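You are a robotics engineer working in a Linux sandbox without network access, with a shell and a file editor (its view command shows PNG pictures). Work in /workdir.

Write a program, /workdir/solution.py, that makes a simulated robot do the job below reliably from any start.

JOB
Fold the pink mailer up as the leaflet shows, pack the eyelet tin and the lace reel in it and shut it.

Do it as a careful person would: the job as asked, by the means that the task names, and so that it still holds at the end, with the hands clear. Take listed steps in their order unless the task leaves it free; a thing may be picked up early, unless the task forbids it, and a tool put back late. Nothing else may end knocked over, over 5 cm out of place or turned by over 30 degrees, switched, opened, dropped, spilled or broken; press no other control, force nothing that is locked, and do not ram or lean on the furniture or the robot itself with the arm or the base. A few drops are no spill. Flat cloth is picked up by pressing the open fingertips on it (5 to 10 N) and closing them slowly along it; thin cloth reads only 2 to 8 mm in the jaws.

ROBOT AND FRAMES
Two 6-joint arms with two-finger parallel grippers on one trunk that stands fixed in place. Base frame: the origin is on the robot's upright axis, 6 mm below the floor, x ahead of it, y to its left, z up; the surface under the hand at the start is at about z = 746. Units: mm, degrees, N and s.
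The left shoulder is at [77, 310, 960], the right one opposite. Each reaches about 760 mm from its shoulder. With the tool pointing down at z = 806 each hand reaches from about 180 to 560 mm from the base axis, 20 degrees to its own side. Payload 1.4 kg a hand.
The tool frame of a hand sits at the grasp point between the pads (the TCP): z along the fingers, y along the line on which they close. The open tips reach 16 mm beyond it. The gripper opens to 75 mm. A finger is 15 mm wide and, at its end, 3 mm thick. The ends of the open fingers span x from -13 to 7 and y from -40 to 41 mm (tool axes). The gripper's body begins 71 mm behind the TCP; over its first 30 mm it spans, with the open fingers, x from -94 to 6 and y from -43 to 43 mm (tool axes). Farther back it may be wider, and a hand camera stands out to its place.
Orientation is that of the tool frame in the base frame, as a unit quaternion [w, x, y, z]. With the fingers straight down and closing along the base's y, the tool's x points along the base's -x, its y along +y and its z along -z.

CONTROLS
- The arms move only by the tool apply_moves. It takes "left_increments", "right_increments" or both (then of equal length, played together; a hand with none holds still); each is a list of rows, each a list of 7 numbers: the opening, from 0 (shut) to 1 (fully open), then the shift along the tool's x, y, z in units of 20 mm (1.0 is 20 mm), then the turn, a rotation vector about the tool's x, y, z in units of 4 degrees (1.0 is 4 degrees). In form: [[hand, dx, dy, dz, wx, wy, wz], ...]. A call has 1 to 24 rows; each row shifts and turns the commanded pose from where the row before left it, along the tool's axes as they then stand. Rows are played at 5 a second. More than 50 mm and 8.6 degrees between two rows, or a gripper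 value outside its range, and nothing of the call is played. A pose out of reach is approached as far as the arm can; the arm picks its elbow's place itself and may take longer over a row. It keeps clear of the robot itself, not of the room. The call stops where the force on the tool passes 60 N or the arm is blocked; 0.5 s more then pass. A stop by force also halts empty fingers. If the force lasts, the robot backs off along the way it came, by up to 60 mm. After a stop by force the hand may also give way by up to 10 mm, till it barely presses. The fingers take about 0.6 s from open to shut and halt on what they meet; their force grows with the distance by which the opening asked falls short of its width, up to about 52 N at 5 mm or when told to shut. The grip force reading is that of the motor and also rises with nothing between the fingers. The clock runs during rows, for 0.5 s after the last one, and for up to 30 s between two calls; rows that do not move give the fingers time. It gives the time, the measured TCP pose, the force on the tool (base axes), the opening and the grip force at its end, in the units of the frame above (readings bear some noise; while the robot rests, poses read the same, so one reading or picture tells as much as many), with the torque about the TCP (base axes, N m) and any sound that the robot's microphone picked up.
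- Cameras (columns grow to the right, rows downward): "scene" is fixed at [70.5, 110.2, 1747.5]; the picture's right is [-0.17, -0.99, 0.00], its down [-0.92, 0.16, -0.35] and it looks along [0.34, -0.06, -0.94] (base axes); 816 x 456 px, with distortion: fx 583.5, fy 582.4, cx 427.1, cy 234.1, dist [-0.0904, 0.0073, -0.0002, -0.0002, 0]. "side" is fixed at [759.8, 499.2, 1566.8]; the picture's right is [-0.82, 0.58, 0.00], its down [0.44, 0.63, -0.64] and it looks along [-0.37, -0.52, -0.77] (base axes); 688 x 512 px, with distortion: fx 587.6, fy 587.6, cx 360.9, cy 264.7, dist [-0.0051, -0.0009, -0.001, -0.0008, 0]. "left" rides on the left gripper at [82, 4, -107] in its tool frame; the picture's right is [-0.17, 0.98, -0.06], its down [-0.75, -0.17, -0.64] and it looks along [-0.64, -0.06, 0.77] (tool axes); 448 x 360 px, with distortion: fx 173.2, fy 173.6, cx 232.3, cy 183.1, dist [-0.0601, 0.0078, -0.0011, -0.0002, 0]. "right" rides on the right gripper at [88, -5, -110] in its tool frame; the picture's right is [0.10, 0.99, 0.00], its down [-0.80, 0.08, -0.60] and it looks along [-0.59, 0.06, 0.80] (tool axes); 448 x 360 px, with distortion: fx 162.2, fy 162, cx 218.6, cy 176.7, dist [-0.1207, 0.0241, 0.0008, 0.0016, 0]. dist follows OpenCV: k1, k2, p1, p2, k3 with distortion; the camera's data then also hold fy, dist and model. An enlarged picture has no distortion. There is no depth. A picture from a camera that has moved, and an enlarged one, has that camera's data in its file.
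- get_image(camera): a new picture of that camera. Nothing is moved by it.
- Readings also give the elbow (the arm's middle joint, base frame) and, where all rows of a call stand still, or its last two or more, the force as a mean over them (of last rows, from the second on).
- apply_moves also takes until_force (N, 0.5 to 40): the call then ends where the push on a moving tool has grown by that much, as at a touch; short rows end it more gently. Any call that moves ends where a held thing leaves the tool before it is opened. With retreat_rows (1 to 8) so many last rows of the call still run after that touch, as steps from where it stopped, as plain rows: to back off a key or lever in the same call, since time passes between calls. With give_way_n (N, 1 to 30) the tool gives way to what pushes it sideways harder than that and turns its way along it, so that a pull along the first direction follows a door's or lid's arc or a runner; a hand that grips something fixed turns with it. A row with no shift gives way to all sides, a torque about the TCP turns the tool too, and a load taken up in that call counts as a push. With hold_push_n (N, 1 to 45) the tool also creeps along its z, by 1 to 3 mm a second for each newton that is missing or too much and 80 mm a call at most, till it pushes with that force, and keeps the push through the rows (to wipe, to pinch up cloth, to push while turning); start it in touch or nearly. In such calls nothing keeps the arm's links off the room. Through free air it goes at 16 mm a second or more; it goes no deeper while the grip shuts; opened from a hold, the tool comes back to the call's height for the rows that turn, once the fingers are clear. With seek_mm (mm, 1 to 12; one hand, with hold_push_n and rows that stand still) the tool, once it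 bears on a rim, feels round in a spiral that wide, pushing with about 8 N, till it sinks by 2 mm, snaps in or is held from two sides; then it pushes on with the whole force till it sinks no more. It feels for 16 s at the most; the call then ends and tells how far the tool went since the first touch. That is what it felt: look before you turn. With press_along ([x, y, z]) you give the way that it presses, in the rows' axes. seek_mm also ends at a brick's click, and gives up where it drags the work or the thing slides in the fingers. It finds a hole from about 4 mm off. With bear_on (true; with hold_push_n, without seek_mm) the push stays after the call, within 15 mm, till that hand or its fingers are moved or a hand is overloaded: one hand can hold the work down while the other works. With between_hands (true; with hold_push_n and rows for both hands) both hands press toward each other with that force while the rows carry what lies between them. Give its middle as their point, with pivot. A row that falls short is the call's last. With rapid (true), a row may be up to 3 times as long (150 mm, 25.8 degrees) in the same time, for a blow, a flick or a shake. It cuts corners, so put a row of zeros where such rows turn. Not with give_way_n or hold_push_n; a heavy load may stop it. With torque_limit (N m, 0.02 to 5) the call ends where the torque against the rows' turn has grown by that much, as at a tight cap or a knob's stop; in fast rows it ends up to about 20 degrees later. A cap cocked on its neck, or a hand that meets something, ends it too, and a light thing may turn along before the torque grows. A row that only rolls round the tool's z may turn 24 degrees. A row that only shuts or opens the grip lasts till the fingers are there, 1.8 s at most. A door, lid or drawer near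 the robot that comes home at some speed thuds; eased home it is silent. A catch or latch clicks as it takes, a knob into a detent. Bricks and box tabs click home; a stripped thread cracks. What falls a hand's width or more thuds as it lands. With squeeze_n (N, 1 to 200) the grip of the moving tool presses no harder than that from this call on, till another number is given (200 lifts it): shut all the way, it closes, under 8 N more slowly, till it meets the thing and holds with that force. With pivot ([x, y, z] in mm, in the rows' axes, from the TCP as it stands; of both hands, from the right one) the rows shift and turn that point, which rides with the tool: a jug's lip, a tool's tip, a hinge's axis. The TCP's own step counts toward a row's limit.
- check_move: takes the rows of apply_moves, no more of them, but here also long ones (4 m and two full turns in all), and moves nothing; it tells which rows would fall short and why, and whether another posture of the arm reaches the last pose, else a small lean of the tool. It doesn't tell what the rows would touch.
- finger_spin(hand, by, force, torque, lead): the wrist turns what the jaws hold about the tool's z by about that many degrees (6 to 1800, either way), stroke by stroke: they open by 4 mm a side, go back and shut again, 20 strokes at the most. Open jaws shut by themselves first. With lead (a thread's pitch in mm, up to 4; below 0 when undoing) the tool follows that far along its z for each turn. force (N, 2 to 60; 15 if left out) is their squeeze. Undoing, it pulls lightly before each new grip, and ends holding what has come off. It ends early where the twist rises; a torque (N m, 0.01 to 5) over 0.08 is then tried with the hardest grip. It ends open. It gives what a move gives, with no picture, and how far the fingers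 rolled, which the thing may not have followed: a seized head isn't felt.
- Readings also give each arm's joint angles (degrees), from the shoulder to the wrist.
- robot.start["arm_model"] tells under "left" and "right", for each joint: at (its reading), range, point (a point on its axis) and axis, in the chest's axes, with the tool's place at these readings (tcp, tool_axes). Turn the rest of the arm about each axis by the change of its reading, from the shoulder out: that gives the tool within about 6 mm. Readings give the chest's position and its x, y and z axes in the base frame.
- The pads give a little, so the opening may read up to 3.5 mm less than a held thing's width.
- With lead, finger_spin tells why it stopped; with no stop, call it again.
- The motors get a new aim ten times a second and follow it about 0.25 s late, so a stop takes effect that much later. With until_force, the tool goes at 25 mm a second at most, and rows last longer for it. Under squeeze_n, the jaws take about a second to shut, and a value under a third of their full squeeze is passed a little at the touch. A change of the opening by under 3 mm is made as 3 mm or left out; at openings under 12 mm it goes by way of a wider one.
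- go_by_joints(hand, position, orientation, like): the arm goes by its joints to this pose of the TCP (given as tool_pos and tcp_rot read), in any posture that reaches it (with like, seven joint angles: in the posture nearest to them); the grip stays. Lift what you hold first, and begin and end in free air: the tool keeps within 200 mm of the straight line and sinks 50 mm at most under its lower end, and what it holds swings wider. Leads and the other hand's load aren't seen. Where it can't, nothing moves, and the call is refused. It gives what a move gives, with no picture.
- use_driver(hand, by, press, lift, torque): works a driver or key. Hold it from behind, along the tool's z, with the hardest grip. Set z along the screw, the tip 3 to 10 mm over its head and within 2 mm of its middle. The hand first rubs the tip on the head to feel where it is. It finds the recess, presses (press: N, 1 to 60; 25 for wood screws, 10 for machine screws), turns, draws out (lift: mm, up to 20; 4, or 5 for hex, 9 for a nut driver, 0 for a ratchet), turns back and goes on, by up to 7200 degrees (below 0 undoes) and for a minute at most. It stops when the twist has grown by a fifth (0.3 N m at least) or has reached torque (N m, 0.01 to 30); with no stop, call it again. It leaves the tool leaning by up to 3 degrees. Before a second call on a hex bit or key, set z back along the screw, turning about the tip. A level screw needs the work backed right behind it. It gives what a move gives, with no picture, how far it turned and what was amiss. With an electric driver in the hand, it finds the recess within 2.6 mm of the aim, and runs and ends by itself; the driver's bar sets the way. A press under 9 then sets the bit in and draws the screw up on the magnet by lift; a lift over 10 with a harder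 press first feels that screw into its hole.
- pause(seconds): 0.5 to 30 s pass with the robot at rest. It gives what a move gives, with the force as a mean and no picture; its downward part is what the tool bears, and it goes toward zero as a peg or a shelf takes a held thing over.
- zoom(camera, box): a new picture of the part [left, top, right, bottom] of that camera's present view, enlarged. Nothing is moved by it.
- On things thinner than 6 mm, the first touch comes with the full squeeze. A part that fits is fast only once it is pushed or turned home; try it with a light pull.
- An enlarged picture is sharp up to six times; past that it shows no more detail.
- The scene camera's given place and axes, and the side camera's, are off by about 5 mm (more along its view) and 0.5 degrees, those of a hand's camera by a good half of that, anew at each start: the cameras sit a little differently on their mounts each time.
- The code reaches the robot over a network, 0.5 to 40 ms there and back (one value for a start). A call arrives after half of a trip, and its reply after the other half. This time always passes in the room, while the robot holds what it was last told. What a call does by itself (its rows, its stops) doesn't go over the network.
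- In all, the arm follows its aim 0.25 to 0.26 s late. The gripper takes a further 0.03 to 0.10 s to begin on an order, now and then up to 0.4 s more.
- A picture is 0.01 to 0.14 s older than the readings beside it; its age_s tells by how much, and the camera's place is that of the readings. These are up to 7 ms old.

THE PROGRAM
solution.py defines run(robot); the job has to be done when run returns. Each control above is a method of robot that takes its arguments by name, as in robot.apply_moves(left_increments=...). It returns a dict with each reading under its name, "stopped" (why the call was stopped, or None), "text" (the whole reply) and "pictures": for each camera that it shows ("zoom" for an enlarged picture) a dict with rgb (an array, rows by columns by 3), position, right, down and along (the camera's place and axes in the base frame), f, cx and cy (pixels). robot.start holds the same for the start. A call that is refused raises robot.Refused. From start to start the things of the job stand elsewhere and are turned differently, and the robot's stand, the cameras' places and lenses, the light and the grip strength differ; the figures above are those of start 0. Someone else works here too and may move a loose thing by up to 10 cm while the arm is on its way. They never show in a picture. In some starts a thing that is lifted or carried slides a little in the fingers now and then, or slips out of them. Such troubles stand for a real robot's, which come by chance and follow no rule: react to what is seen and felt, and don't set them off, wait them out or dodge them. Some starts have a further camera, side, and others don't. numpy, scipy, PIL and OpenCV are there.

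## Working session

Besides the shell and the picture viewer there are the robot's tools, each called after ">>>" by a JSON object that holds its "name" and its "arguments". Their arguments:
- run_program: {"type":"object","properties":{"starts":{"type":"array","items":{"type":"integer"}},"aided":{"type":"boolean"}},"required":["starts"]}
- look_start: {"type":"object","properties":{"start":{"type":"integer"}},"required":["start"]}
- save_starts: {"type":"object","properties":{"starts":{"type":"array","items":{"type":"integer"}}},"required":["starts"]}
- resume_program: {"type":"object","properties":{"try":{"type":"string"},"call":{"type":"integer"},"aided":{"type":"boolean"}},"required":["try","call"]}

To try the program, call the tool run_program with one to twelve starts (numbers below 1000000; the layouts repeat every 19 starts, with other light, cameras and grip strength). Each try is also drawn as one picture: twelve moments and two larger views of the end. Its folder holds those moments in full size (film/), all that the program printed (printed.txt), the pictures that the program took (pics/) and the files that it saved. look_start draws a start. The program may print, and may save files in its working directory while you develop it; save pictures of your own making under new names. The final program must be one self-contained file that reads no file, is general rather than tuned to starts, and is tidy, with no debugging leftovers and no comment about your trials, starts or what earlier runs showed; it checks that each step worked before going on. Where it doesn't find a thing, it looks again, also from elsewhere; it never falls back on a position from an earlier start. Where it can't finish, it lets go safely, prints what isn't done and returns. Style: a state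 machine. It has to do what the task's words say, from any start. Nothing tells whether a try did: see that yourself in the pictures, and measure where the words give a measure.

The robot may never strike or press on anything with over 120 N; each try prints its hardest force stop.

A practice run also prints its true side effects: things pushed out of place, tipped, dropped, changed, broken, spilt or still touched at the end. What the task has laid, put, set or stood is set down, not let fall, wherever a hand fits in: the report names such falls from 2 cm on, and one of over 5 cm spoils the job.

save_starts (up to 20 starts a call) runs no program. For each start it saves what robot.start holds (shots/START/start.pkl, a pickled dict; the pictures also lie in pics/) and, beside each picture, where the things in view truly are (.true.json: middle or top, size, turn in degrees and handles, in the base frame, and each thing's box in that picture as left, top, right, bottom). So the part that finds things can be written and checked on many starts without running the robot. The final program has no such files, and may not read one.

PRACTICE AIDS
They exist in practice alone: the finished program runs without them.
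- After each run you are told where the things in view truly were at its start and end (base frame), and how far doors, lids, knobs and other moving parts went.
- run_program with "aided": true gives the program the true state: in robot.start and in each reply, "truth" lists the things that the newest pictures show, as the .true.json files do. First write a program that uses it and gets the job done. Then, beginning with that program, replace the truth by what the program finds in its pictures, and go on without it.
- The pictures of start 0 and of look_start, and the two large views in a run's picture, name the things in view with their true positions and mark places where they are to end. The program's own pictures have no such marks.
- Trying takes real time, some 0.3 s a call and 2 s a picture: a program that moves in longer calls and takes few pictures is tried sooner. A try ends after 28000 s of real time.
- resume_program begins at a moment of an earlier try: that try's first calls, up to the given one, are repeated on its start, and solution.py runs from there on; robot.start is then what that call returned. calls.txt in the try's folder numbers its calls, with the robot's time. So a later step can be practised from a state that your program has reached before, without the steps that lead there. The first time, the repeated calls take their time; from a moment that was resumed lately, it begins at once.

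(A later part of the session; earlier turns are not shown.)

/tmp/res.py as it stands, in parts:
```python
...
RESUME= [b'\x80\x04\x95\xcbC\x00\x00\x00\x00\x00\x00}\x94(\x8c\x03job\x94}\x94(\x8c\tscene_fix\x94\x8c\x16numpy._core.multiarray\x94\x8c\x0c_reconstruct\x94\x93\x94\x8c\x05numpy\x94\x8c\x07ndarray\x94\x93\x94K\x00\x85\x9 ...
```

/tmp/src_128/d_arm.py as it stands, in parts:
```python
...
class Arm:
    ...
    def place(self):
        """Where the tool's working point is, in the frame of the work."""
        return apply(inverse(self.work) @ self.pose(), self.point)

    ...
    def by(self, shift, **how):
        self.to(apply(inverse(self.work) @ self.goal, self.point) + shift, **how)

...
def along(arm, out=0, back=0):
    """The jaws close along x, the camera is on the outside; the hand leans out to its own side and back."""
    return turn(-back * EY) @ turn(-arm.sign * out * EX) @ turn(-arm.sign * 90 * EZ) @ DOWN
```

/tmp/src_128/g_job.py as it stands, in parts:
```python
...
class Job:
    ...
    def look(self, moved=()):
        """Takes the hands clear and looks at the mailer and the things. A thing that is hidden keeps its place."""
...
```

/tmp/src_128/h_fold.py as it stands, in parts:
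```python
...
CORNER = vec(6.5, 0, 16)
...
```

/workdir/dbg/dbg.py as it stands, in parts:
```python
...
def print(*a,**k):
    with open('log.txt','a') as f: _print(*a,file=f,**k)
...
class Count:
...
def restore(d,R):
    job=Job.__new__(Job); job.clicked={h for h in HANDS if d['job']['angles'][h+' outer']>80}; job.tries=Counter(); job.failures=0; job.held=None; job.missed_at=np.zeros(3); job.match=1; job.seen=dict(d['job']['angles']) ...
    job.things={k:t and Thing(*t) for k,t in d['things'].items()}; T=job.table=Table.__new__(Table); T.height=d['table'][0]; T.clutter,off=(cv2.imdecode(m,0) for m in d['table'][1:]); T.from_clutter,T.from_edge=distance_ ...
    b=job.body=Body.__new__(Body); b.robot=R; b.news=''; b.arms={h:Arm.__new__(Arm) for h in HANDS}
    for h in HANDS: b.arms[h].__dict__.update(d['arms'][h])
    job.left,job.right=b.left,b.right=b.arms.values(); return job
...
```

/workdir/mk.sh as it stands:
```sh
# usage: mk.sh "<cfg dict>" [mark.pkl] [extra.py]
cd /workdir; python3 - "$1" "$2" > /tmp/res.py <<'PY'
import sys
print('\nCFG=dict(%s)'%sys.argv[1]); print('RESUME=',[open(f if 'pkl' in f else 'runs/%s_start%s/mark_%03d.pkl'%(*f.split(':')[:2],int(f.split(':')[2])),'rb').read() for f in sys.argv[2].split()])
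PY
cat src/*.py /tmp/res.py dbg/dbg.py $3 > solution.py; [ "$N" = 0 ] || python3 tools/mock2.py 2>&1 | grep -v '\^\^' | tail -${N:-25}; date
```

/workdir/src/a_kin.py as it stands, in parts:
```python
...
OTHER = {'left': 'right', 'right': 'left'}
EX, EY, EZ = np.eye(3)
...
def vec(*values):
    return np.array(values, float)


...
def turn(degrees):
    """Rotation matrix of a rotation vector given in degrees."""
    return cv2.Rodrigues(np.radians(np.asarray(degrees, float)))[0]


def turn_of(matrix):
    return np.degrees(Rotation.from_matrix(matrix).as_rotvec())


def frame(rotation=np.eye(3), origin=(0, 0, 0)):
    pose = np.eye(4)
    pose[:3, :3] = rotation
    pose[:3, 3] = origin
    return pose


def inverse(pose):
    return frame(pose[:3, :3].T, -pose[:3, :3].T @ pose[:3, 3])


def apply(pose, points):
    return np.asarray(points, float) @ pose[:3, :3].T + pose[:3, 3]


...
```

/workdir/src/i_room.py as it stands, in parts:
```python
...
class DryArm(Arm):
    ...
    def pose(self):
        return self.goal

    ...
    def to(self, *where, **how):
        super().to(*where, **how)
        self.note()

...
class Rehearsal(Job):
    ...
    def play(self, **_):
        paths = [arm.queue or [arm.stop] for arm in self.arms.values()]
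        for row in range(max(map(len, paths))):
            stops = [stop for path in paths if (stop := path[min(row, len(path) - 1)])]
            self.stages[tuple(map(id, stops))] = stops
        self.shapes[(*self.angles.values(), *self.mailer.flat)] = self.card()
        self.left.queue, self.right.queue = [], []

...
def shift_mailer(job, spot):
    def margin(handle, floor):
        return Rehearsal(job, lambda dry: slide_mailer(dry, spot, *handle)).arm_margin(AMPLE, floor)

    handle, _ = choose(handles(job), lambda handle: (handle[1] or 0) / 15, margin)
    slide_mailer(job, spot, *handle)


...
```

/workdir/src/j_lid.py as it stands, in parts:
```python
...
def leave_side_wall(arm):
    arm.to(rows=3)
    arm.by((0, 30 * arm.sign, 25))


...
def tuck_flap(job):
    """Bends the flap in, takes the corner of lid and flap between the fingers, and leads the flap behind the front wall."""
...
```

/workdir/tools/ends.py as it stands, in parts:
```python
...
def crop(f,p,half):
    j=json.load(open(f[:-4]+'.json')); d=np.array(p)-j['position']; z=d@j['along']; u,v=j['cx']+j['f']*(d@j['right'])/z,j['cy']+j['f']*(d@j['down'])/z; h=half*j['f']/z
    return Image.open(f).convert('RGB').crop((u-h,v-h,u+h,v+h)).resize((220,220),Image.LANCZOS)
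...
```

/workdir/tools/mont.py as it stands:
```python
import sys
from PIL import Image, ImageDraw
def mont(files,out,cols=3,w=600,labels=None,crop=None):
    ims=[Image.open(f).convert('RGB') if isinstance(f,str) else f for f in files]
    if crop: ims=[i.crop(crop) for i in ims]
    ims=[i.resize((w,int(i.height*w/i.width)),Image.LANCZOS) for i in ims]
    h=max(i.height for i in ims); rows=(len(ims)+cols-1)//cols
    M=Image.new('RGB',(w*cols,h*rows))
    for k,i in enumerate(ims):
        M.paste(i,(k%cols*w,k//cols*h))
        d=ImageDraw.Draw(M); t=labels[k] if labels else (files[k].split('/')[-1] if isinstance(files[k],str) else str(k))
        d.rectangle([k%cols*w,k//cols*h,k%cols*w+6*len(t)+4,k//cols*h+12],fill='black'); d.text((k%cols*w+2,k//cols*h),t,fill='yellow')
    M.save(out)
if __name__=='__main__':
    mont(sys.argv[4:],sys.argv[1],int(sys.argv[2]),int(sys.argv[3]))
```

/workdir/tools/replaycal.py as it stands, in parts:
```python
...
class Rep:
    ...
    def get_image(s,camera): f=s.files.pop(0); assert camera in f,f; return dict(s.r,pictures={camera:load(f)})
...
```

>>> {"name": "resume_program", "arguments": {"try": "133_start240", "call": 389, "aided": true}}

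```text
start 240: the program ran to its end; ended at 953 s after 52 calls; force stops 0; side effects: none; picture: runs/137_start240/film.png
truly, at the start (base frame, mm): pink mailer middle [338.0, -62.0, 732.0], turned -134.0 degrees; eyelet tin middle [591.0, 62.0, 738.0], turned 179.0 degrees; pink mailer inside top [341.0, -65.0, 733.0], turned -134.0 degrees; lace reel middle [296.0, -293.0, 740.0], turned -140.0 degrees; spacer strip middle [371.0, 462.0, 739.0], turned 16.0 degrees; spacer strip middle [399.0, 409.0, 739.0], turned -16.0 degrees; spacer strip middle [387.0, 364.0, 732.0], turned -15.0 degrees; pink mailer right back ear middle [328.0, -185.0, 732.0], turned to 0.0 degrees (shut 90.0, open 0.0); spacer strip middle [423.0, 499.0, 743.0], turned -15.0 degrees; pink mailer right lid wing middle [390.0, -235.0, 732.0], turned to 0.0 degrees (shut 90.0, open 0.0); book page middle [379.0, 266.0, 744.0], turned -105.0 degrees; pink mailer right wall top middle [239.0, -165.0, 732.0], turned to -0.0 degrees (shut 90.0, open 0.0); board rest middle [416.0, 516.0, 736.0], turned 18.0 degrees; pink mailer right inner wall middle [217.0, -189.0, 732.0], turned to -0.0 degrees (shut 90.0, open 0.0); pink mailer right outer wall middle [263.0, -141.0, 732.0], turned to -0.0 degrees (shut 90.0, open 0.0); spacer strip middle [406.0, 566.0, 743.0], turned -47.0 degrees
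truly, at the end (base frame, mm): pink mailer middle [361.0, 4.0, 732.0], turned -91.0 degrees; eyelet tin middle [365.0, 31.0, 741.0], turned 174.0 degrees; pink mailer inside top [365.0, 4.0, 733.0], turned -91.0 degrees; lace reel middle [363.0, -30.0, 743.0], turned 166.0 degrees; book page middle [379.0, 266.0, 744.0], turned -105.0 degrees; book page middle [462.0, 244.0, 744.0], turned -105.0 degrees; board rest middle [421.0, 255.0, 735.0], turned -105.0 degrees; pink mailer left lid wing middle [390.0, 69.0, 840.0], turned to 94.6 degrees (shut 90.0, open 0.0); pink mailer left wall top middle [362.0, 79.0, 793.0], turned to 95.0 degrees (shut 90.0, open 0.0); pink mailer left back ear middle [390.0, 78.0, 761.0], turned to 89.4 degrees (shut 90.0, open 0.0); pink mailer left outer wall middle [362.0, 82.0, 763.0], turned to 89.6 degrees (shut 90.0, open 0.0); pink mailer left inner wall middle [362.0, 75.0, 763.0], turned to 84.3 degrees (shut 90.0, open 0.0); pink mailer left front ear middle [334.0, 79.0, 761.0], turned to 89.4 degrees (shut 90.0, open 0.0); thumb nut middle [552.0, 201.0, 736.0], turned 52.0 degrees; spacer strip middle [387.0, 364.0, 732.0], turned -15.0 degrees; pink mailer tuck flap middle [388.0, 3.0, 898.0], turned to 68.0 degrees (shut 90.0, open 0.0)
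truly, parts that move: pink mailer right back ear turns from 90 (shut) to 0 (open) degrees: 0 at the start, 0 to 172 on the way, 89.7 at the end; pink mailer right lid wing turns from 90 (shut) to 0 (open) degrees: 0 at the start, 0 to 169 on the way, 99.4 at the end; pink mailer right wall top turns from 90 (shut) to 0 (open) degrees: -0 at the start, -0 to 98.7 on the way, 87 at the end; pink mailer right inner wall turns from 90 (shut) to 0 (open) degrees: -0 at the start, -0 to 110.1 on the way, 92.3 at the end; pink mailer right outer wall turns from 90 (shut) to 0 (open) degrees: -0 at the start, -0 to 90.7 on the way, 89.6 at the end; pink mailer left inner wall turns from 90 (shut) to 0 (open) degrees: -0 at the start, -0 to 109.5 on the way, 84.3 at the end; pink mailer left wall top turns from 90 (shut) to 0 (open) degrees: -0 at the start, -0 to 95.2 on the way, 95 at the end; pink mailer left outer wall turns from 90 (shut) to 0 (open) degrees: -0 at the start, -0 to 91.5 on the way, 89.6 at the end
```

```bash
cd /workdir && cp v/solution_133.py solution.py; sed -E 's/ (lfe|lbe|rfe|rbe|lo|lt|li|ro|rt|ri)=[0-9]+//g' runs/136_start240/log.txt | cut -c1-200; ls runs/136_start240/pics/*.png | tail -70 | xargs -n1 basename | tr '\n' ' '
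```

```text
sed: can't read runs/136_start240/log.txt: No such file or directory
ls: cannot access 'runs/136_start240/pics/*.png': No such file or directory
basename: missing operand
Try 'basename --help' for more information.
```

```bash
cd /workdir && cmp solution.py v/solution_133.py && echo same; sed -E 's/ (lfe|lbe|rfe|rbe|lo|lt|li|ro|rt|ri)=[0-9]+//g' runs/137_start240/log.txt | cut -c1-200; ls runs/137_start240/pics/*.png | tail -40 | xargs -n1 basename | tr '\n' ' '
```

```text
same
start [-18.8  75.6  57.1] [ 32.7   9.5 194.8] [-4.5  2.5 -0.2]
     ==  438 [-4.  3. -0.] 0  front=89 back=90 flap=50 lw=94 rw=99
lead l -11,74,61 off -7,2,-4 F -0.2,-0.0,-17.0 w54 | r -7,12,164 off 13,-7,-3 F 0.5,-0.0,-3.3 w39 |     ==  442 [-4.  3. -0.] 0  front=89 back=90 lid=6 flap=75 lw=94 rw=99
lead l -11,74,61 off -7,2,-4 F -0.1,-0.0,-17.0 w54 | r -22,12,150 off 23,-6,1 F 0.1,0.0,-3.1 w45 |     ==  445 [-4.  3. -0.] 0  front=89 back=90 lid=6 flap=92 lw=94 rw=99
lead l -11,74,61 off -7,2,-4 F 0.6,0.0,-17.0 w54 | r -28,12,143 off 17,-5,1 F -1.2,-0.0,-3.3 w49 |     ==  448 [-4.  3. -0.] 0  front=89 back=90 lid=6 flap=99 lw=94 rw=99
lead l -11,74,61 off -9,2,-4 F 0.9,-0.0,-17.0 w54 | r -38,12,126 off 21,-5,-1 F -1.9,0.0,-3.6 w58 |     ==  451 [-6.  4. -0.] 0  front=89 back=91 flap=101 lw=93 rw=99
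lead l -11,74,61 off -8,3,-4 F 1.7,-0.0,-17.0 w54 | r -21,12,107 off 15,-4,8 F -3.4,0.0,-3.6 w52 |     ==  454 [-7.  4. -0.] 0  front=89 back=91 lid=-4 flap=116 lw=93 rw=99
lead l -11,74,61 off -10,2,-4 F -0.7,-0.0,-17.0 w54 | r 18,12,95 off 18,-3,16 F 1.4,-0.0,-3.0 w51 |     ==  457 [-7.  4. -0.] 0  front=89 back=90 lid=5 flap=116 lw=93 rw=99
lead l -11,74,61 off -10,3,-4 F -0.0,0.0,-17.0 w54 | r 18,12,95 off 17,-3,15 F 0.0,-0.0,-4.1 w51 |     ==  460 [-7.  4. -0.] 0  front=89 back=90 lid=5 flap=116 lw=93 rw=99
lead l -11,74,61 off -10,3,-4 F 0.6,-0.0,-17.0 w54 | r 18,12,95 off 16,-3,15 F -1.2,0.0,-5.2 w51 |     ==  463 [-7.  4. -0.] 0  front=89 back=90 lid=5 flap=116 lw=93 rw=99
lead l -11,74,61 off -9,3,-4 F 1.2,-0.0,-17.0 w54 | r 18,12,95 off 15,-4,14 F -2.5,0.0,-6.2 w51 |     ==  466 [-7.  4. -0.] 0  front=89 back=90 lid=5 flap=116 lw=93 rw=99
lead l -11,74,61 off -8,4,-4 F 1.8,0.0,-17.0 w54 | r 18,12,95 off 14,-4,13 F -3.5,-0.0,-7.2 w51 |     ==  469 [-7.  5. -0.] 0  front=89 back=90 lid=5 flap=116 lw=93 rw=99
lead l -11,74,61 off -9,3,-4 F 2.3,-0.0,-17.0 w54 | r 18,12,95 off 14,-4,13 F -4.5,0.0,-8.1 w51 |     ==  472 [-7.  5. -0.] 0  front=89 back=90 lid=6 flap=116 lw=93 rw=99
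lead l -11,74,61 off -8,3,-4 F 2.8,0.0,-17.0 w54 | r 18,12,95 off 13,-4,13 F -5.5,-0.0,-9.0 w51 |     ==  475 [-7.  5. -0.] 0  front=89 back=90 lid=5 flap=116 lw=93 rw=99
shut the lid: the card does not give way to the right finger
TROUBLE 53.6 51.1 [('tuck_flap', 'lead(job, arm, [straddle(arm, lid, 122, rear=True) for lid in angles],'), ('lead', '_lead(job,*a)'), ('lead', "raise Trouble(f'the card does not give way to the {arm.
let_go r 7,-41,221 off 0,-3,-3 F 0.0,0.0,0.0 w74 |     ==  478 [-7.  4. -0.] 0  front=89 back=91 flap=68 lw=93 rw=99
let_go l -19,147,150 off -4,6,1 F 0.0,0.0,0.0 w74 |     ==  481 [-15.  38.  -0.] 0  front=90 back=89 flap=68 lw=95 rw=99
  see 486 (371,5,-1) lid=-1 flap=73 rw=112 TRUE
  thing 486 reel 0.92 [ 309. -291.] 3 err [ -64. -263.]
  thing 486  tin 0.82 [617. 156.] 168 err [243. 123.]
443_zoom.png 444_left.png 445_right.png 446_scene.png 447_zoom.png 449_zoom.png 450_left.png 452_zoom.png 453_left.png 455_zoom.png 456_left.png 458_zoom.png 459_left.png 461_zoom.png 462_left.png 464_zoom.png 465_left.png 467_zoom.png 468_left.png 470_zoom.png 471_left.png 473_zoom.png 474_left.png 476_zoom.png 477_left.png 479_zoom.png 480_left.png 482_zoom.png 483_left.png 485_zoom.png 486_left.png 488_zoom.png 489_left.png 491_zoom.png 492_zoom.png 493_left.png 494_right.png 
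```

```bash
cd /workdir && python3 - <<'E'
import sys; sys.path.insert(0,'tools')
from mont import *
d='runs/137_start240/pics/'
ims=[Image.open(d+f).convert('RGB') for f in ('443_zoom.png','452_zoom.png','482_zoom.png')]
ims.append(Image.open(d+'447_zoom.png').convert('RGB'))
ims+=[Image.open(d+f).convert('RGB').crop((140,90,320,240)).resize((720,600),Image.LANCZOS) for f in ('444_left.png','483_left.png')]
mont(ims,'v/m.png',3,600,['443','452','482','447','444','483'])
E
cat src/b_card.py
```

```text
# ---------------------------------------------------------------- the mailer

# The mailer's frame: the origin in the middle of its base, x toward the lid, y to the left.
CARD = 3.0


def both_sides(half):
    return half + [(x, -y) for x, y in reversed(half)]


def mailer_panels():
    """For each panel its parent, a point of its crease, the way it runs from there, and its flat outline."""
    notch = [(-110.5 + 11 * np.sin(a), 11 * np.cos(a)) for a in np.radians([0, 35, 70])]
    panels = {
        'base': (None, (49, 0), (-1, 0), both_sides([(-49, 78.2), (49, 78.2)])),
        'front': ('base', (-49, 0), (-1, 0), both_sides([(-49, 75), (-110.5, 75)] + notch)),
        'back': ('base', (49, 0), (1, 0), both_sides([(49, 75), (110, 75)])),
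        'lid': ('back', (110, 0), (1, 0), both_sides([(110, 67), (205.5, 67)])),
        'flap': ('lid', (205.5, 0), (1, 0),
                 both_sides([(205.5, 62.5), (240, 62.5), (247.8, 61), (254.5, 56.5), (259, 49.8), (260.5, 42)])),
    }
    for side, s in SIGN.items():
        ear = [(52.5, 75), (52.5, 116), (56, 120), (92.5, 120), (107.5, 94.5), (108, 75)]
        wing = [(112, 67), (113.5, 76), (121, 92), (134, 106), (153, 119.5), (181.5, 119.5), (198.5, 67)]
        for name, parent, crease, outline in [
            ('front ear', 'front', 75, [(-x, y) for x, y in ear]),
            ('back ear', 'back', 75, ear),
            ('wing', 'lid', 67, wing),
            ('outer', 'base', 78.2, [(-50.5, 78.2), (-50.5, 139.2), (50.5, 139.2), (50.5, 78.2)]),
            ('top', side + ' outer', 139.2, [(-46.5, 139.2), (-46.2, 146.2), (46.2, 146.2), (46.5, 139.2)]),
            ('inner', side + ' top', 146.2, [(-46.2, 146.2), (-43.5, 205.5), (43.5, 205.5), (46.2, 146.2)]),
        ]:
            panels[f'{side} {name}'] = (parent, (0, s * crease), (0, s), [(x, s * y) for x, y in outline])
    return {name: (parent, vec(*point, 0), vec(*way, 0), np.array([vec(x, y, 0) for x, y in outline]))
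            for name, (parent, point, way, outline) in panels.items()}


PANELS = mailer_panels()


def panel_poses(angles):
    """The motion of each panel from the flat blank at these crease angles."""
    poses = {None: np.eye(4)}
    for name, (parent, point, way, _) in PANELS.items():
        angle = angles.get(name, 0)
        poses[name] = poses[parent] @ about(point, angle * vec(way[1], -way[0], 0)) if angle else poses[parent]
    return poses


def rim_of(outline, step=3):
    """Points along an outline and their outward normals."""
    points, normals = [], []
    following = np.roll(outline, -1, 0)
    sense = np.sign(np.cross(outline, following)[:, 2].sum())
    for a, b in zip(outline, following):
        for distance in np.arange(2, np.linalg.norm(b - a) - 1.9, step):
            points.append(a + distance * unit(b - a))
            normals.append(sense * np.cross(unit(b - a), EZ))
    return np.array(points), np.array(normals)


SLABS = [np.vstack([outline + CARD / 2 * EZ, outline - CARD / 2 * EZ]) for *_, outline in PANELS.values()]
```

View /workdir/v/m.png

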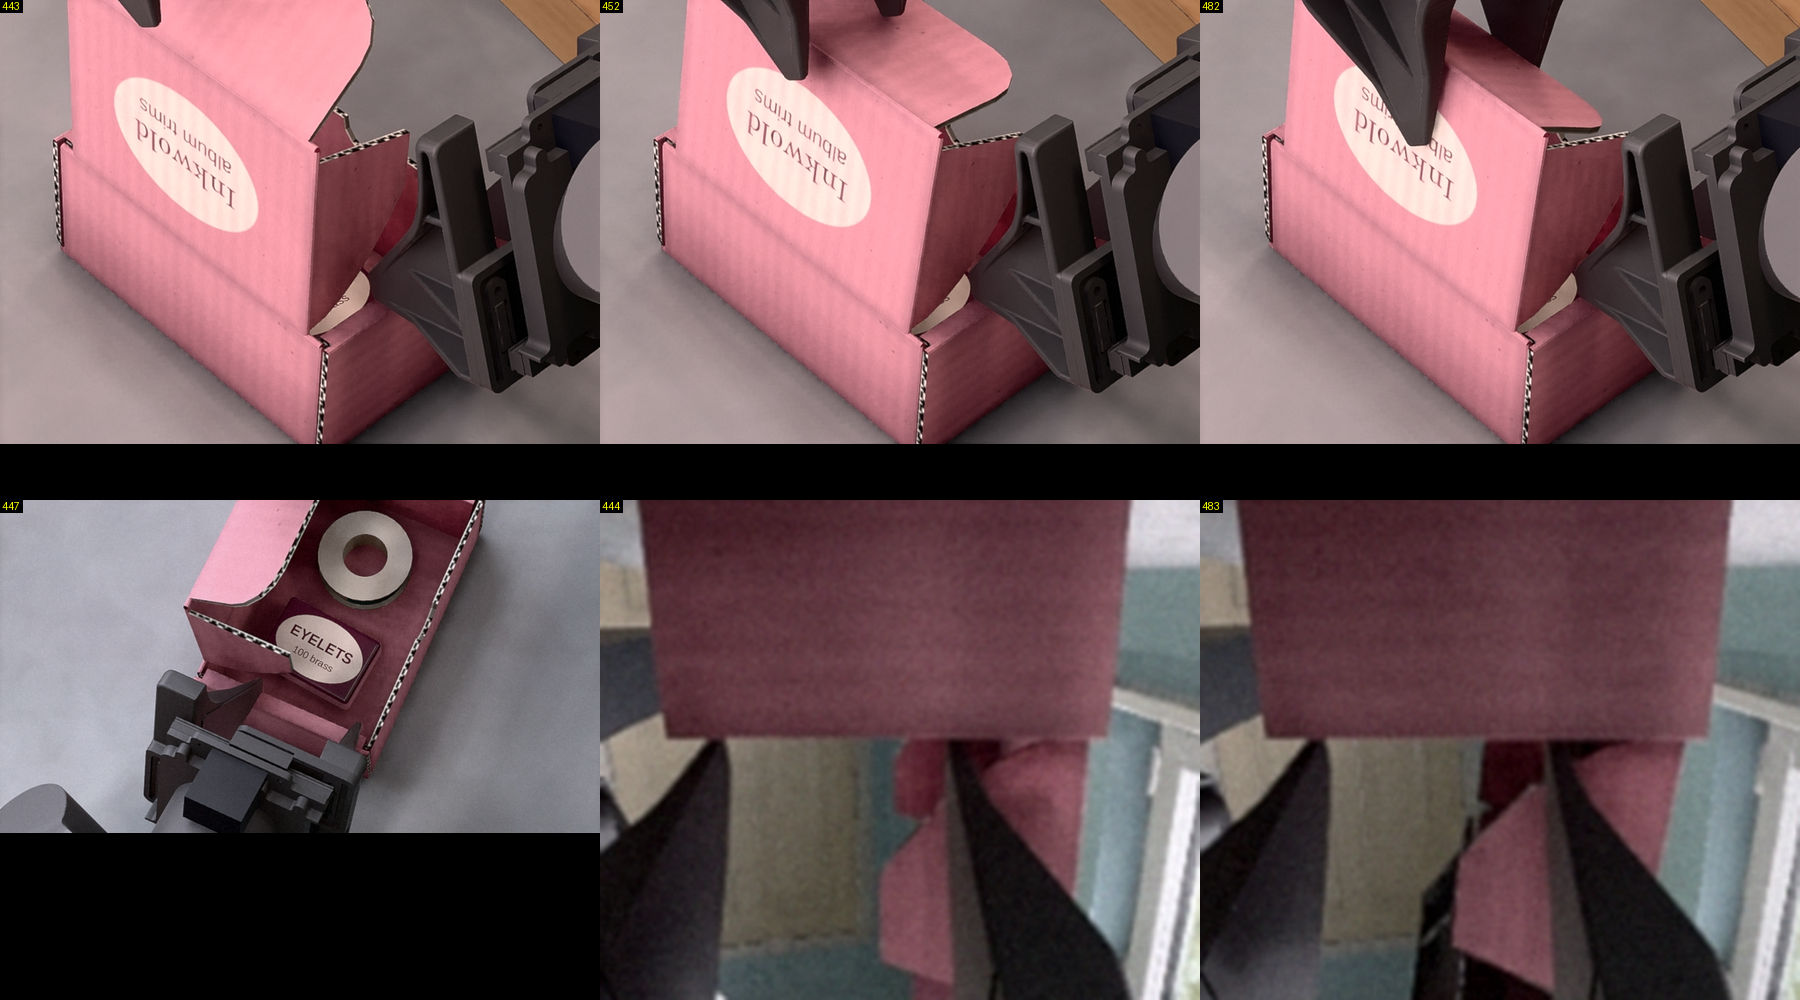

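```bash
cd /workdir; mkdir -p v/src133 && cp src/*.py v/src133/
cat > x/land.py <<'E'

def rel(job,arm,tag):
    R=job.robot; R.get_image(camera=OTHER[arm.hand]); M=R.pose(); d=inverse(job.mailer)@M
    print(tag,'believed',arm.place(),'true',apply(inverse(M)@arm.pose(),arm.point),'box',d[:2,3],'%.0f'%turn_of(d[:3,:3])[2])
def old_land(job,arm):
    s,y=arm.sign,75; aim=y-1
    for _ in range(5):
        arm.to((-11, aim * s, 70), rows=2)
        arm.to((-11, aim * s, 61), force=-EZ, pace=3)
        job.body.play(); print('   ',arm.place())
        miss = arm.place()[1] * s - y
        if abs(miss) < 1.6: break
        aim -= 0.7 * miss
def new_land(job,arm):
    top,lag=vec(-11,75*arm.sign,62.5),0
    for height in (20,12,6):
        arm.to(top+lag+(0,height/2*arm.sign,height),pace=8)
        job.body.play(); lag=arm.lag(); print('   ',arm.place(),lag)
    arm.to(top+lag-1.5*EZ,force=-EZ,pace=3); job.body.play()
class Mute:
    def __init__(s,R): s.R=R; s.trace=()
    def apply_moves(s,**k): return dict(s.R.start,text='',stopped=None)
def lead(*a): raise Stop
def run(robot):
    global JOB
    R=Count(robot); T0=dict(R.T)
    job=restore(pickle.loads(RESUME[0]),R); JOB=job; R.T.update(T0); job.failures=0
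    job.body.robot=Mute(R)
    try: tuck_flap(job)
    except Stop: pass
    job.body.robot=R; job.right.by((0,-100,30)); leave_side_wall(job.left); job.look(['flap'])
    for spot in ((385,-32,-1),(400,-50,3),(380,-70,-5),(415,-45,0)):
        for land in (old_land,new_land,new_land):
            if land is old_land: shift_mailer(job,frame(turn(spot[2]*EZ),(*spot[:2],job.mailer[2,3]))); job.look()
            arm=job.left; rel(job,arm,land.__name__)
            arm.to((-11, 110 * arm.sign, 95), along(arm, 70), CORNER, 54, pace=40)
            land(job,arm); rel(job,arm,' landed')
            arm.to(force=(0,-1,-17),rows=5); job.body.play(); rel(job,arm,' pressed')
            leave_side_wall(arm); job.look()
E
N=0 sh mk.sh "" "v/m389.pkl" x/land.py
```

```text
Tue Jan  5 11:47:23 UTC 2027
```

>>> {"name": "resume_program", "arguments": {"try": "133_start240", "call": 389, "aided": true}}

```text
start 240: the program ran to its end; ended at 1202 s after 188 calls; force stops 0; side effects: none; picture: runs/138_start240/film.png
truly, at the start (base frame, mm): pink mailer middle [338.0, -62.0, 732.0], turned -134.0 degrees; eyelet tin middle [591.0, 62.0, 738.0], turned 179.0 degrees; pink mailer inside top [341.0, -65.0, 733.0], turned -134.0 degrees; lace reel middle [296.0, -293.0, 740.0], turned -140.0 degrees; spacer strip middle [371.0, 462.0, 739.0], turned 16.0 degrees; spacer strip middle [399.0, 409.0, 739.0], turned -16.0 degrees; spacer strip middle [387.0, 364.0, 732.0], turned -15.0 degrees; pink mailer right back ear middle [328.0, -185.0, 732.0], turned to 0.0 degrees (shut 90.0, open 0.0); spacer strip middle [423.0, 499.0, 743.0], turned -15.0 degrees; pink mailer right lid wing middle [390.0, -235.0, 732.0], turned to 0.0 degrees (shut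 90.0, open 0.0); book page middle [379.0, 266.0, 744.0], turned -105.0 degrees; pink mailer right wall top middle [239.0, -165.0, 732.0], turned to -0.0 degrees (shut 90.0, open 0.0); board rest middle [416.0, 516.0, 736.0], turned 18.0 degrees; pink mailer right inner wall middle [217.0, -189.0, 732.0], turned to -0.0 degrees (shut 90.0, open 0.0); pink mailer right outer wall middle [263.0, -141.0, 732.0], turned to -0.0 degrees (shut 90.0, open 0.0); spacer strip middle [406.0, 566.0, 743.0], turned -47.0 degrees
truly, at the end (base frame, mm): pink mailer middle [388.0, -33.0, 732.0], turned -93.0 degrees; eyelet tin middle [400.0, -10.0, 741.0], turned 166.0 degrees; pink mailer inside top [392.0, -33.0, 733.0], turned -93.0 degrees; lace reel middle [392.0, -76.0, 743.0], turned 150.0 degrees; book page middle [462.0, 244.0, 744.0], turned -105.0 degrees; board rest middle [421.0, 255.0, 735.0], turned -105.0 degrees; book page middle [379.0, 266.0, 744.0], turned -105.0 degrees; pink mailer left lid wing middle [418.0, 31.0, 840.0], turned to 94.3 degrees (shut 90.0, open 0.0); pink mailer left wall top middle [391.0, 42.0, 793.0], turned to 94.9 degrees (shut 90.0, open 0.0); thumb nut middle [552.0, 201.0, 736.0], turned 52.0 degrees; pink mailer left outer wall middle [391.0, 45.0, 763.0], turned to 89.6 degrees (shut 90.0, open 0.0); pink mailer right lid wing middle [412.0, -98.0, 840.0], turned to 99.0 degrees (shut 90.0, open 0.0); pink mailer left inner wall middle [391.0, 38.0, 763.0], turned to 84.4 degrees (shut 90.0, open 0.0); pink mailer right wall top middle [384.0, -108.0, 793.0], turned to 87.0 degrees (shut 90.0, open 0.0); pink mailer left front ear middle [363.0, 43.0, 761.0], turned to 90.0 degrees (shut 90.0, open 0.0); pink mailer right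 outer wall middle [384.0, -112.0, 763.0], turned to 89.6 degrees (shut 90.0, open 0.0)
truly, parts that move: pink mailer right back ear turns from 90 (shut) to 0 (open) degrees: 0 at the start, 0 to 0 on the way, 0 at the end; pink mailer right lid wing turns from 90 (shut) to 0 (open) degrees: 0 at the start, 0 to 99.4 on the way, 99 at the end; pink mailer right wall top turns from 90 (shut) to 0 (open) degrees: -0 at the start, -0 to 87 on the way, 87 at the end; pink mailer right inner wall turns from 90 (shut) to 0 (open) degrees: -0 at the start, -0 to 92.3 on the way, 92.3 at the end; pink mailer right outer wall turns from 90 (shut) to 0 (open) degrees: -0 at the start, -0 to 89.6 on the way, 89.6 at the end; pink mailer left wall top turns from 90 (shut) to 0 (open) degrees: 94.9 at the start, 94.2 to 95 on the way, 94.9 at the end; pink mailer left outer wall turns from 90 (shut) to 0 (open) degrees: 89.8 at the start, 89.6 to 90.3 on the way, 89.6 at the end; pink mailer left inner wall turns from 90 (shut) to 0 (open) degrees: 84.4 at the start, 84.3 to 85.1 on the way, 84.4 at the end
```

```bash
cd /workdir && cp v/solution_133.py solution.py; d=$(ls -d runs/1* | tail -1); echo $d; grep -v 'thing\|choose' $d/log.txt | sed -E 's/(_land) believed.*box/\1 box/; s/ +/ /g' | cut -c1-150
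```

```text
runs/138_start240
 see 439 (381,-29,0) flap=53 TRUE lfe=90 rw=99
 see 448 (376,-33,-1) TRUE rw=99
old_land box [-0.7 1.4] 0
 [-16.6 75.8 62.6]
 landed believed [-16.6 75.8 62.6] true [-15.8 74.4 62.6] box [-0.7 1.4] 0
 pressed believed [-19. 77.8 57.4] true [-17.2 76.4 57.5] box [-1.7 1.3] 0
 see 458 (376,-33,-1) TRUE lfe=89 rw=99
new_land box [-2.1 0.8] 0
 [-15.8 87.7 84.5] [ 4.8 -2.7 -2. ]
 [-11.2 81. 73.6] [ 5. -2.7 -1.1]
 [-11.3 77.4 69.3] [ 5.3 -2.1 -1.9]
 landed believed [-7. 74.3 62.6] true [-5. 73.5 62.7] box [-2.1 0.8] 0
 pressed believed [-8.2 75.1 57.3] true [-7.1 73.3 57.4] box [-1.1 1.9] 0
 see 471 (373,-30,-2) TRUE lfe=89 rw=99
new_land box [-1.7 0.1] 0
 [-15.1 89.5 83.3] [ 4.1 -4.5 -0.8]
 [-10.3 80.4 75.2] [ 3.4 -3.9 -1.4]
 [-12.1 77.2 69.6] [ 4.5 -3.1 -2.5]
 landed believed [-10.6 74.5 62.4] true [-8.4 74.5 62.5] box [-1.7 0.1] 0
 pressed believed [-13.1 73.1 56.9] true [-11. 72.1 57. ] box [-1.7 1.1] 0
 see 484 (373,-28,-2) TRUE lfe=90 rw=99
 see 493 (394,-50,2) TRUE rfe=90
old_land box [-1.7 0.5] 0
 [-14.1 79.4 61.6]
 [-15.7 73.7 62.7]
 landed believed [-15.7 73.7 62.7] true [-13.7 74.3 62.7] box [-1.8 -0.5] 0
 pressed believed [-17.5 74.3 57.7] true [-15.5 74.9 57.7] box [-1.8 -0.5] 0
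 see 504 (394,-51,2) TRUE rfe=90
new_land box [-1.2 -0. ] 0
 [-16.8 88.3 83.2] [ 5.8 -3.3 -0.7]
 [-10.5 82.8 74.9] [ 5.3 -5.1 -1.1]
 [-10.4 77.9 69.4] [ 4.7 -5. -2.1]
 landed believed [-8. 73.6 62.7] true [-6.6 73.6 62.7] box [-1.2 -0. ] 0
 pressed believed [-12.9 73.5 56.7] true [-11.5 72.5 56.8] box [-1.2 1. ] 0
 see 517 (390,-46,2) TRUE lfe=90 rw=99
new_land box [-0.6 0.2] 0
 [-16.4 90.6 83.8] [ 5.4 -5.6 -1.3]
 [-10. 80. 75.7] [ 4.4 -4.6 -2.5]
 [-10.2 77.3 67.9] [ 3.6 -3.9 -2. ]
 landed believed [-11.1 73.1 62.6] true [-9.8 73. 62.7] box [-0.6 0.2] 0
 pressed believed [-16.1 74.9 56.3] true [-16.2 73.6 56.4] box [-0.6 1.2] -1
 see 530 (387,-41,1) TRUE lfe=90 rw=99
 see 539 (372,-70,-5) TRUE lfe=90 rw=99
old_land box [-1.4 0.6] -1
 [-13. 76.7 62.9]
 [-15.5 75.8 62.6]
 landed believed [-15.5 75.8 62.6] true [-14.9 75.1 62.7] box [-1.4 0.6] -1
 pressed believed [-19.6 74.1 57.1] true [-17.6 72.7 57.1] box [-1.5 1.6] 0
 see 550 (371,-67,-5) TRUE lfe=90 rw=99
new_land box [-0.9 0.7] 0
 [-16.4 88.9 84.6] [ 5.4 -3.9 -2.1]
 [-11.1 82. 74.7] [ 5.6 -4.9 -2.3]
 [-10.4 77.3 68.5] [ 5. -4.2 -2.3]
 landed believed [-10.7 73.9 62.5] true [-9.7 73.2 62.5] box [-0.9 0.7] 0
 pressed believed [-16.7 73.6 56.7] true [-15.6 71.9 56.8] box [-1. 1.7] 0
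 see 563 (368,-58,-7) TRUE lfe=90 rw=99
new_land box [-0.8 0.5] 0
 [-17.4 89.6 82.9] [ 6.4 -4.6 -0.4]
 [-11. 81.9 76. ] [ 6.4 -5.5 -1.9]
 [-12.4 78.1 66.4] [ 7.8 -5.6 0.1]
 landed believed [-6.7 72.8 62.5] true [-5.7 72.3 62.6] box [-0.8 0.5] 0
 pressed believed [-9.7 72.1 57. ] true [-8.8 71.6 57.1] box [-0.8 0.5] 0
 see 576 (366,-57,-6) TRUE lfe=90 rw=99
 see 585 (406,-44,-1) TRUE lfe=90 rw=99
old_land box [-0.9 1.5] 0
 [-15.6 78.2 61.3]
 [-13.3 73.8 63.2]
 landed believed [-13.3 73.8 63.2] true [-12. 74.4 63.2] box [-0.9 -0.5] 0
 pressed believed [-17.3 73.8 57. ] true [-16.1 74.4 57. ] box [-0.9 -0.5] 0
 see 596 (406,-45,-0) TRUE rw=99
new_land box [-1.1 0.5] -0
 [-17.9 89.4 82.4] [ 6.9 -4.4 0.1]
 [-7.6 81.3 75.6] [ 3.5 -4.8 -1. ]
 [-11.5 76.8 70.4] [ 4. -3.6 -2.9]
 landed believed [-8.9 74.3 62.7] true [-8. 73.7 62.7] box [-1.1 0.5] -0
 pressed believed [-15.6 73. 56.9] true [-13.7 70.5 56.9] box [-2.1 2.5] -0
 see 609 (402,-40,-1) TRUE lfe=90 rw=99
new_land box [-1.3 1.4] -1
 [-17.8 89. 83.1] [ 6.8 -4. -0.6]
 [-10.1 80.8 74.4] [ 5.9 -3.9 -0.5]
 [-9.6 77.5 69.2] [ 4.5 -3.4 -1.2]
 landed believed [-9.9 75.5 62.8] true [-9.3 74. 62.9] box [-1.3 1.4] -1
 pressed believed [-17.1 74.7 55.9] true [-15.2 72.5 55.9] box [-1.3 2.4] 0
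 see 622 (399,-32,-2) TRUE lfe=90 rw=99
```

```bash
cd /workdir && for r in 118 127 128 130 132 134; do for d in runs/${r}_start*; do echo -n "${d#runs/}:$(grep -o '[lr]w=[0-9]*' $d/printed.txt | tr '\n' ',') "; done; done | fold -w 200; echo; grep -l 'slipped off' runs/1[1-3]*/log.txt runs/1[23]*/printed.txt; grep -c 'shut the lid:' runs/12[7-9]*/log.txt runs/129*/printed.txt runs/133*/printed.txt | grep -v ':0'; sed -n '/^def carry_low/,$p' src/i_room.py
```

```text
118_start133:lw=91,rw=96, 118_start39: 118_start40:lw=89,rw=95, 118_start41: 118_start42:lw=89,rw=94, 118_start46:lw=89,rw=95, 118_start51:lw=98,rw=95, 118_start52:lw=97,rw=96, 118_start54:lw=93,rw=97
, 118_start55:lw=134,rw=98, 118_start66: 118_start75:lw=97,rw=98, 127_start191:lw=97,rw=96, 127_start193:lw=96,rw=96, 127_start194:lw=96,rw=95, 127_start195: 127_start196:lw=98,rw=95, 127_start197:lw=
96,rw=96, 127_start199:lw=94,rw=96, 127_start200:lw=98,rw=98, 127_start201:lw=95,rw=98, 127_start202:lw=96,rw=96, 127_start203:lw=95,rw=95, 127_start205:lw=99,rw=97, 128_start195:lw=95,rw=98, 128_star
t200:lw=100,rw=97, 128_start209:lw=96,rw=96, 128_start211:lw=102,rw=95, 128_start214:lw=93,rw=96, 128_start217:lw=96,rw=93, 128_start219:lw=96,rw=98, 128_start223: 128_start224:lw=98,rw=98, 128_start2
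25:lw=97,rw=96, 128_start226:lw=100,rw=98, 128_start227:lw=96,rw=94, 130_start232:lw=96,rw=96, 132_start232:lw=95,rw=95, 134_start240:lw=98,rw=96, 
runs/133_start240/printed.txt
runs/133_start240/printed.txt:5
def carry_low(job, name, grasp, place, heading):
    """Queues carrying a thing close over the table."""
    arm, start = job.body.arms[grasp.hand], job.things[name].place
    way = np.linspace(start, place, 30)
    gaps = [np.linalg.norm(way - thing.place, axis=1) - 35 for other, thing in job.loose_things().items() if other != name]
    height = np.interp(np.min([job.table.gaps(way), *gaps]), (-30, -10, 35, 36), (48, 30, 30, 14))
    for share in np.linspace(0, 1, 5):
        over(arm, start + share * (place - start), grasp.heading + share * (heading - grasp.heading), grasp.lean, height, pace=20)


def fetch_margin(job, name, grasp, place, heading, floor):
    def act(dry):
        arm = dry.arms[grasp.hand]
        for height in (60, 0):
            over(arm, job.things[name].place, grasp.heading, grasp.lean, height, grip=74, pace=40, swing=12)
        carry_low(dry, name, grasp, place, heading)

    fingers = job.things[name].place + np.outer((-42, 42), turn(grasp.heading * EZ) @ EY)
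    return Rehearsal(job, act, avoid=raised_card(job)).arm_margin(job.table.gaps(fingers).min() + 8, floor)


def pick_up(job, name, grasp):
    """Looks at the thing once more from over it, and takes it. If it is gone, the hand goes back the way it came.

    Glare can hide a thing from the hand's camera: where the scene camera finds it again at the same place, that counts."""
    body, arm, thing = job.body, job.body.arms[grasp.hand], job.things[name]
    park(body, job.other(arm))
    over(arm, thing.place, grasp.heading, grasp.lean, 60, grip=74, pace=40)
    arm.to()
    body.play(squeeze_n=200)
    near = find_thing(job.hand_view(arm), job.table, name, thing.place, 90)
    sharp, found_again = near.match > GOOD_MATCH, np.linalg.norm(thing.place - job.missed_at) < 8
    if near.match > FAINT_MATCH and np.linalg.norm(near.place - thing.place) < 15 or found_again and not sharp:
        thing = job.things[name] = near if sharp else thing
        over(arm, thing.place, grasp.heading, grasp.lean, 24)
        body.play()
        over(arm, thing.place + arm.lag() / 2, grasp.heading, grasp.lean, 0, pace=8)
        arm.to(grip=0, rows=7)
        body.play(squeeze_n=18)
        if arm.holds(grasp.width - 9, grasp.width + 7):
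            job.held = name, grasp
            return
        arm.to(grip=74, rows=4)
    job.things[name], job.missed_at = None, thing.place
    job.moved_aside.discard(name)
    over(arm, thing.place, grasp.heading, grasp.lean, 60)
    job.stand_back(arm)
    body.play()
    raise Trouble(f'the {name} is not where it lay')


def carry_out(job, name, grasp):
    """Plays the queued moves of a hand that holds a thing."""
    job.body.play(loaded=True)
    if not job.body.arms[grasp.hand].holds(grasp.width - 10, grasp.width + 8):
        raise Trouble(f'the {name} has slipped')


def put_down(job, name, grasp, place, heading):
    """Sets the held thing down on the table below it."""
    arm = job.body.arms[grasp.hand]
    over(arm, place, heading, grasp.lean, 0, pace=7)
    carry_out(job, name, grasp)
    job.held = None
    arm.to(grip=74, rows=4)
    arm.by(60 * EZ)


def put_back(job):
    """Brings a thing that is still in the fingers back to where it lay."""
    (name, grasp), job.held = job.held, None
    arm, place = job.body.arms[grasp.hand], job.things[name].place
    carry_out(job, name, grasp)
    arm.by((job.table.height + 100 - apply(arm.goal, GRASP)[2]) * EZ)
    over(arm, place, grasp.heading, grasp.lean, 90)
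    put_down(job, name, grasp, place, grasp.heading)
    job.body.play()


def side_places(job, name, hand, zone):
    """A few places for a thing on one side of the mailer, and the worth of each."""
    start, s = job.things[name].place, SIGN[hand]
    places = vec(*itertools.product(range(280, 651, 10), HOME[1] + s * np.arange(190, 461, 10), [start[2]]))
    zone = np.vstack([zone, job.card(), *(DOT_POINTS + (*HOME + (x, 0), start[2]) for x in (-30, 30))])
    room = np.min([job.table.gaps(places) - 45, job.table.inset(places) - 45, cdist(places, zone).min(1) - 50,
                   *(np.linalg.norm(places - thing.place, axis=1) - 100
                     for other, thing in job.loose_things().items() if other != name)], 0)
    far = np.linalg.norm(places[:, :2] - HOME - (110, 260 * s), axis=1) + 0.3 * np.linalg.norm(places - start, axis=1)
    worth = np.minimum(room, AMPLE) - far / 25
    for _ in range(4):
        place = places[worth.argmax()]
        yield place, worth.max() + min(job.table.gaps(np.linspace(start, place, 30)).min() + 30, 0)
        worth[np.linalg.norm(places - place, axis=1) < 50] = -1e3


def make_way(job, place):
    """Slides the mailer away from a place that it bars. Tells whether that was of any use."""
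    def clearance(motion):
        return (cdist(apply(motion, card)[:, :2], lane[:, :2]).min() - 60) / 4

    def margin(floor, motion):
        value = clearance(motion)
        return value if value <= floor else min(value, max(hold.margin(floor, motion) for hold in holds))

    card, shoulder = job.card(), vec(60, np.copysign(300, place[1] - job.mailer[1, 3]), place[2])
    lane = place + np.outer((0, 50), unit(shoulder - place))
    holds = [Rehearsal(job, lambda dry: slide_mailer(dry, dry.mailer, *handle)) for handle in handles(job)]
    if not holds or clearance(np.eye(4)) > AMPLE - 4:
        return False
    spot, value = best_spot(job, margin)
    if of_use := value > clearance(np.eye(4)) + 4:
        shift_mailer(job, spot)
    return of_use


def set_aside(job, name, zone):
    """Puts a thing where it is clear of these points and easy to take."""
    start, places = job.place_of(name), {hand: list(side_places(job, name, hand, zone)) for hand in HANDS}
    ways = [(grasp, place, shoulder_bearing(grasp.hand, place) - 45 * SIGN[grasp.hand] * grasp.lengthwise, worth)
            for grasp in grasps(job, name, (-25, -12, 0, 10, 20, 30, 38, 45)) for place, worth in places[grasp.hand]]
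    if not ways:
        raise Trouble(f'the {name} is out of reach')
    (grasp, place, heading, _), margin = choose(ways, lambda way: awkwardness(way[0], start) - way[3] + AMPLE,
                                                lambda way, floor: fetch_margin(job, name, *way[:3], floor))
    if margin < -3 and make_way(job, start):
        job.look()
        return set_aside(job, name, zone)
    pick_up(job, name, grasp)
    carry_low(job, name, grasp, place, heading)
    put_down(job, name, grasp, place, heading)
    job.things[name] = job.things[name]._replace(place=place, yaw=heading + 90 * grasp.lengthwise)
    job.moved_aside.add(name)


def pack_grasp(job, name, tray):
    """The best grasp from which a thing can go straight into a tray at this pose, and its margin."""
    place = job.place_of(name)
    return choose([grasp for grasp in grasps(job, name, [PACK_LEAN]) if not grasp.lengthwise],
                  lambda grasp: awkwardness(grasp, place),
                  lambda grasp, floor: fetch_margin(job, name, grasp, *beside(tray, grasp.hand), floor))


def beside(tray, hand):
    return apply(tray, (-5, 185 * SIGN[hand], -CARD / 2)), turn_of(tray[:3, :3])[2]


def put_in_tray(job, name, grasp, y):
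    """Lowers the held thing into the tray. The hand leans toward the middle to stay clear of the wall."""
    arm = job.body.arms[grasp.hand]
    arm.work = job.mailer
    arm.to((-5, 140 * arm.sign, 92), across(arm, PACK_LEAN), GRASP)
    arm.to((0, y, 90), across(arm, PACK_LEAN, -8 * np.sign(y) * arm.sign))
    arm.to((4, y, 45), pace=15)
    carry_out(job, name, grasp)
    arm.to(vec(4, y, 19) + arm.lag() / 2, pace=7)
    carry_out(job, name, grasp)
    job.held = None
    arm.to(grip=arm.width + 7, rows=4)
    arm.by(25 * EZ, pace=8)
    arm.to((-5, y, 95))
    arm.to((-5, 200 * arm.sign, 105), across(arm, PACK_LEAN))


def reach_into_tray(job):
    for arm in (job.left, job.right):
        put_in_tray(job, None, Grasp(arm.hand, 0, PACK_LEAN, 45, 0, False), 30 * arm.sign)
        over(arm, *beside(job.mailer, arm.hand), PACK_LEAN, 30)
        job.stand_back(arm)
        job.body.play()


def pack(job, name):
    """Puts a thing in the free half of the tray, or first where it can be taken for that."""
    grasp, margin = pack_grasp(job, name, job.mailer)
    if grasp is None or margin < -3 and name not in job.moved_aside:
        set_aside(job, name, job.card())
        return
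    arm = job.body.arms[grasp.hand]
    pick_up(job, name, grasp)
    carry_low(job, name, grasp, *beside(job.mailer, grasp.hand))
    carry_out(job, name, grasp)
    y = 27 * (-np.sign(sum(job.packed.values())) or arm.sign)
    put_in_tray(job, name, grasp, y)
    job.packed[name] = y
```

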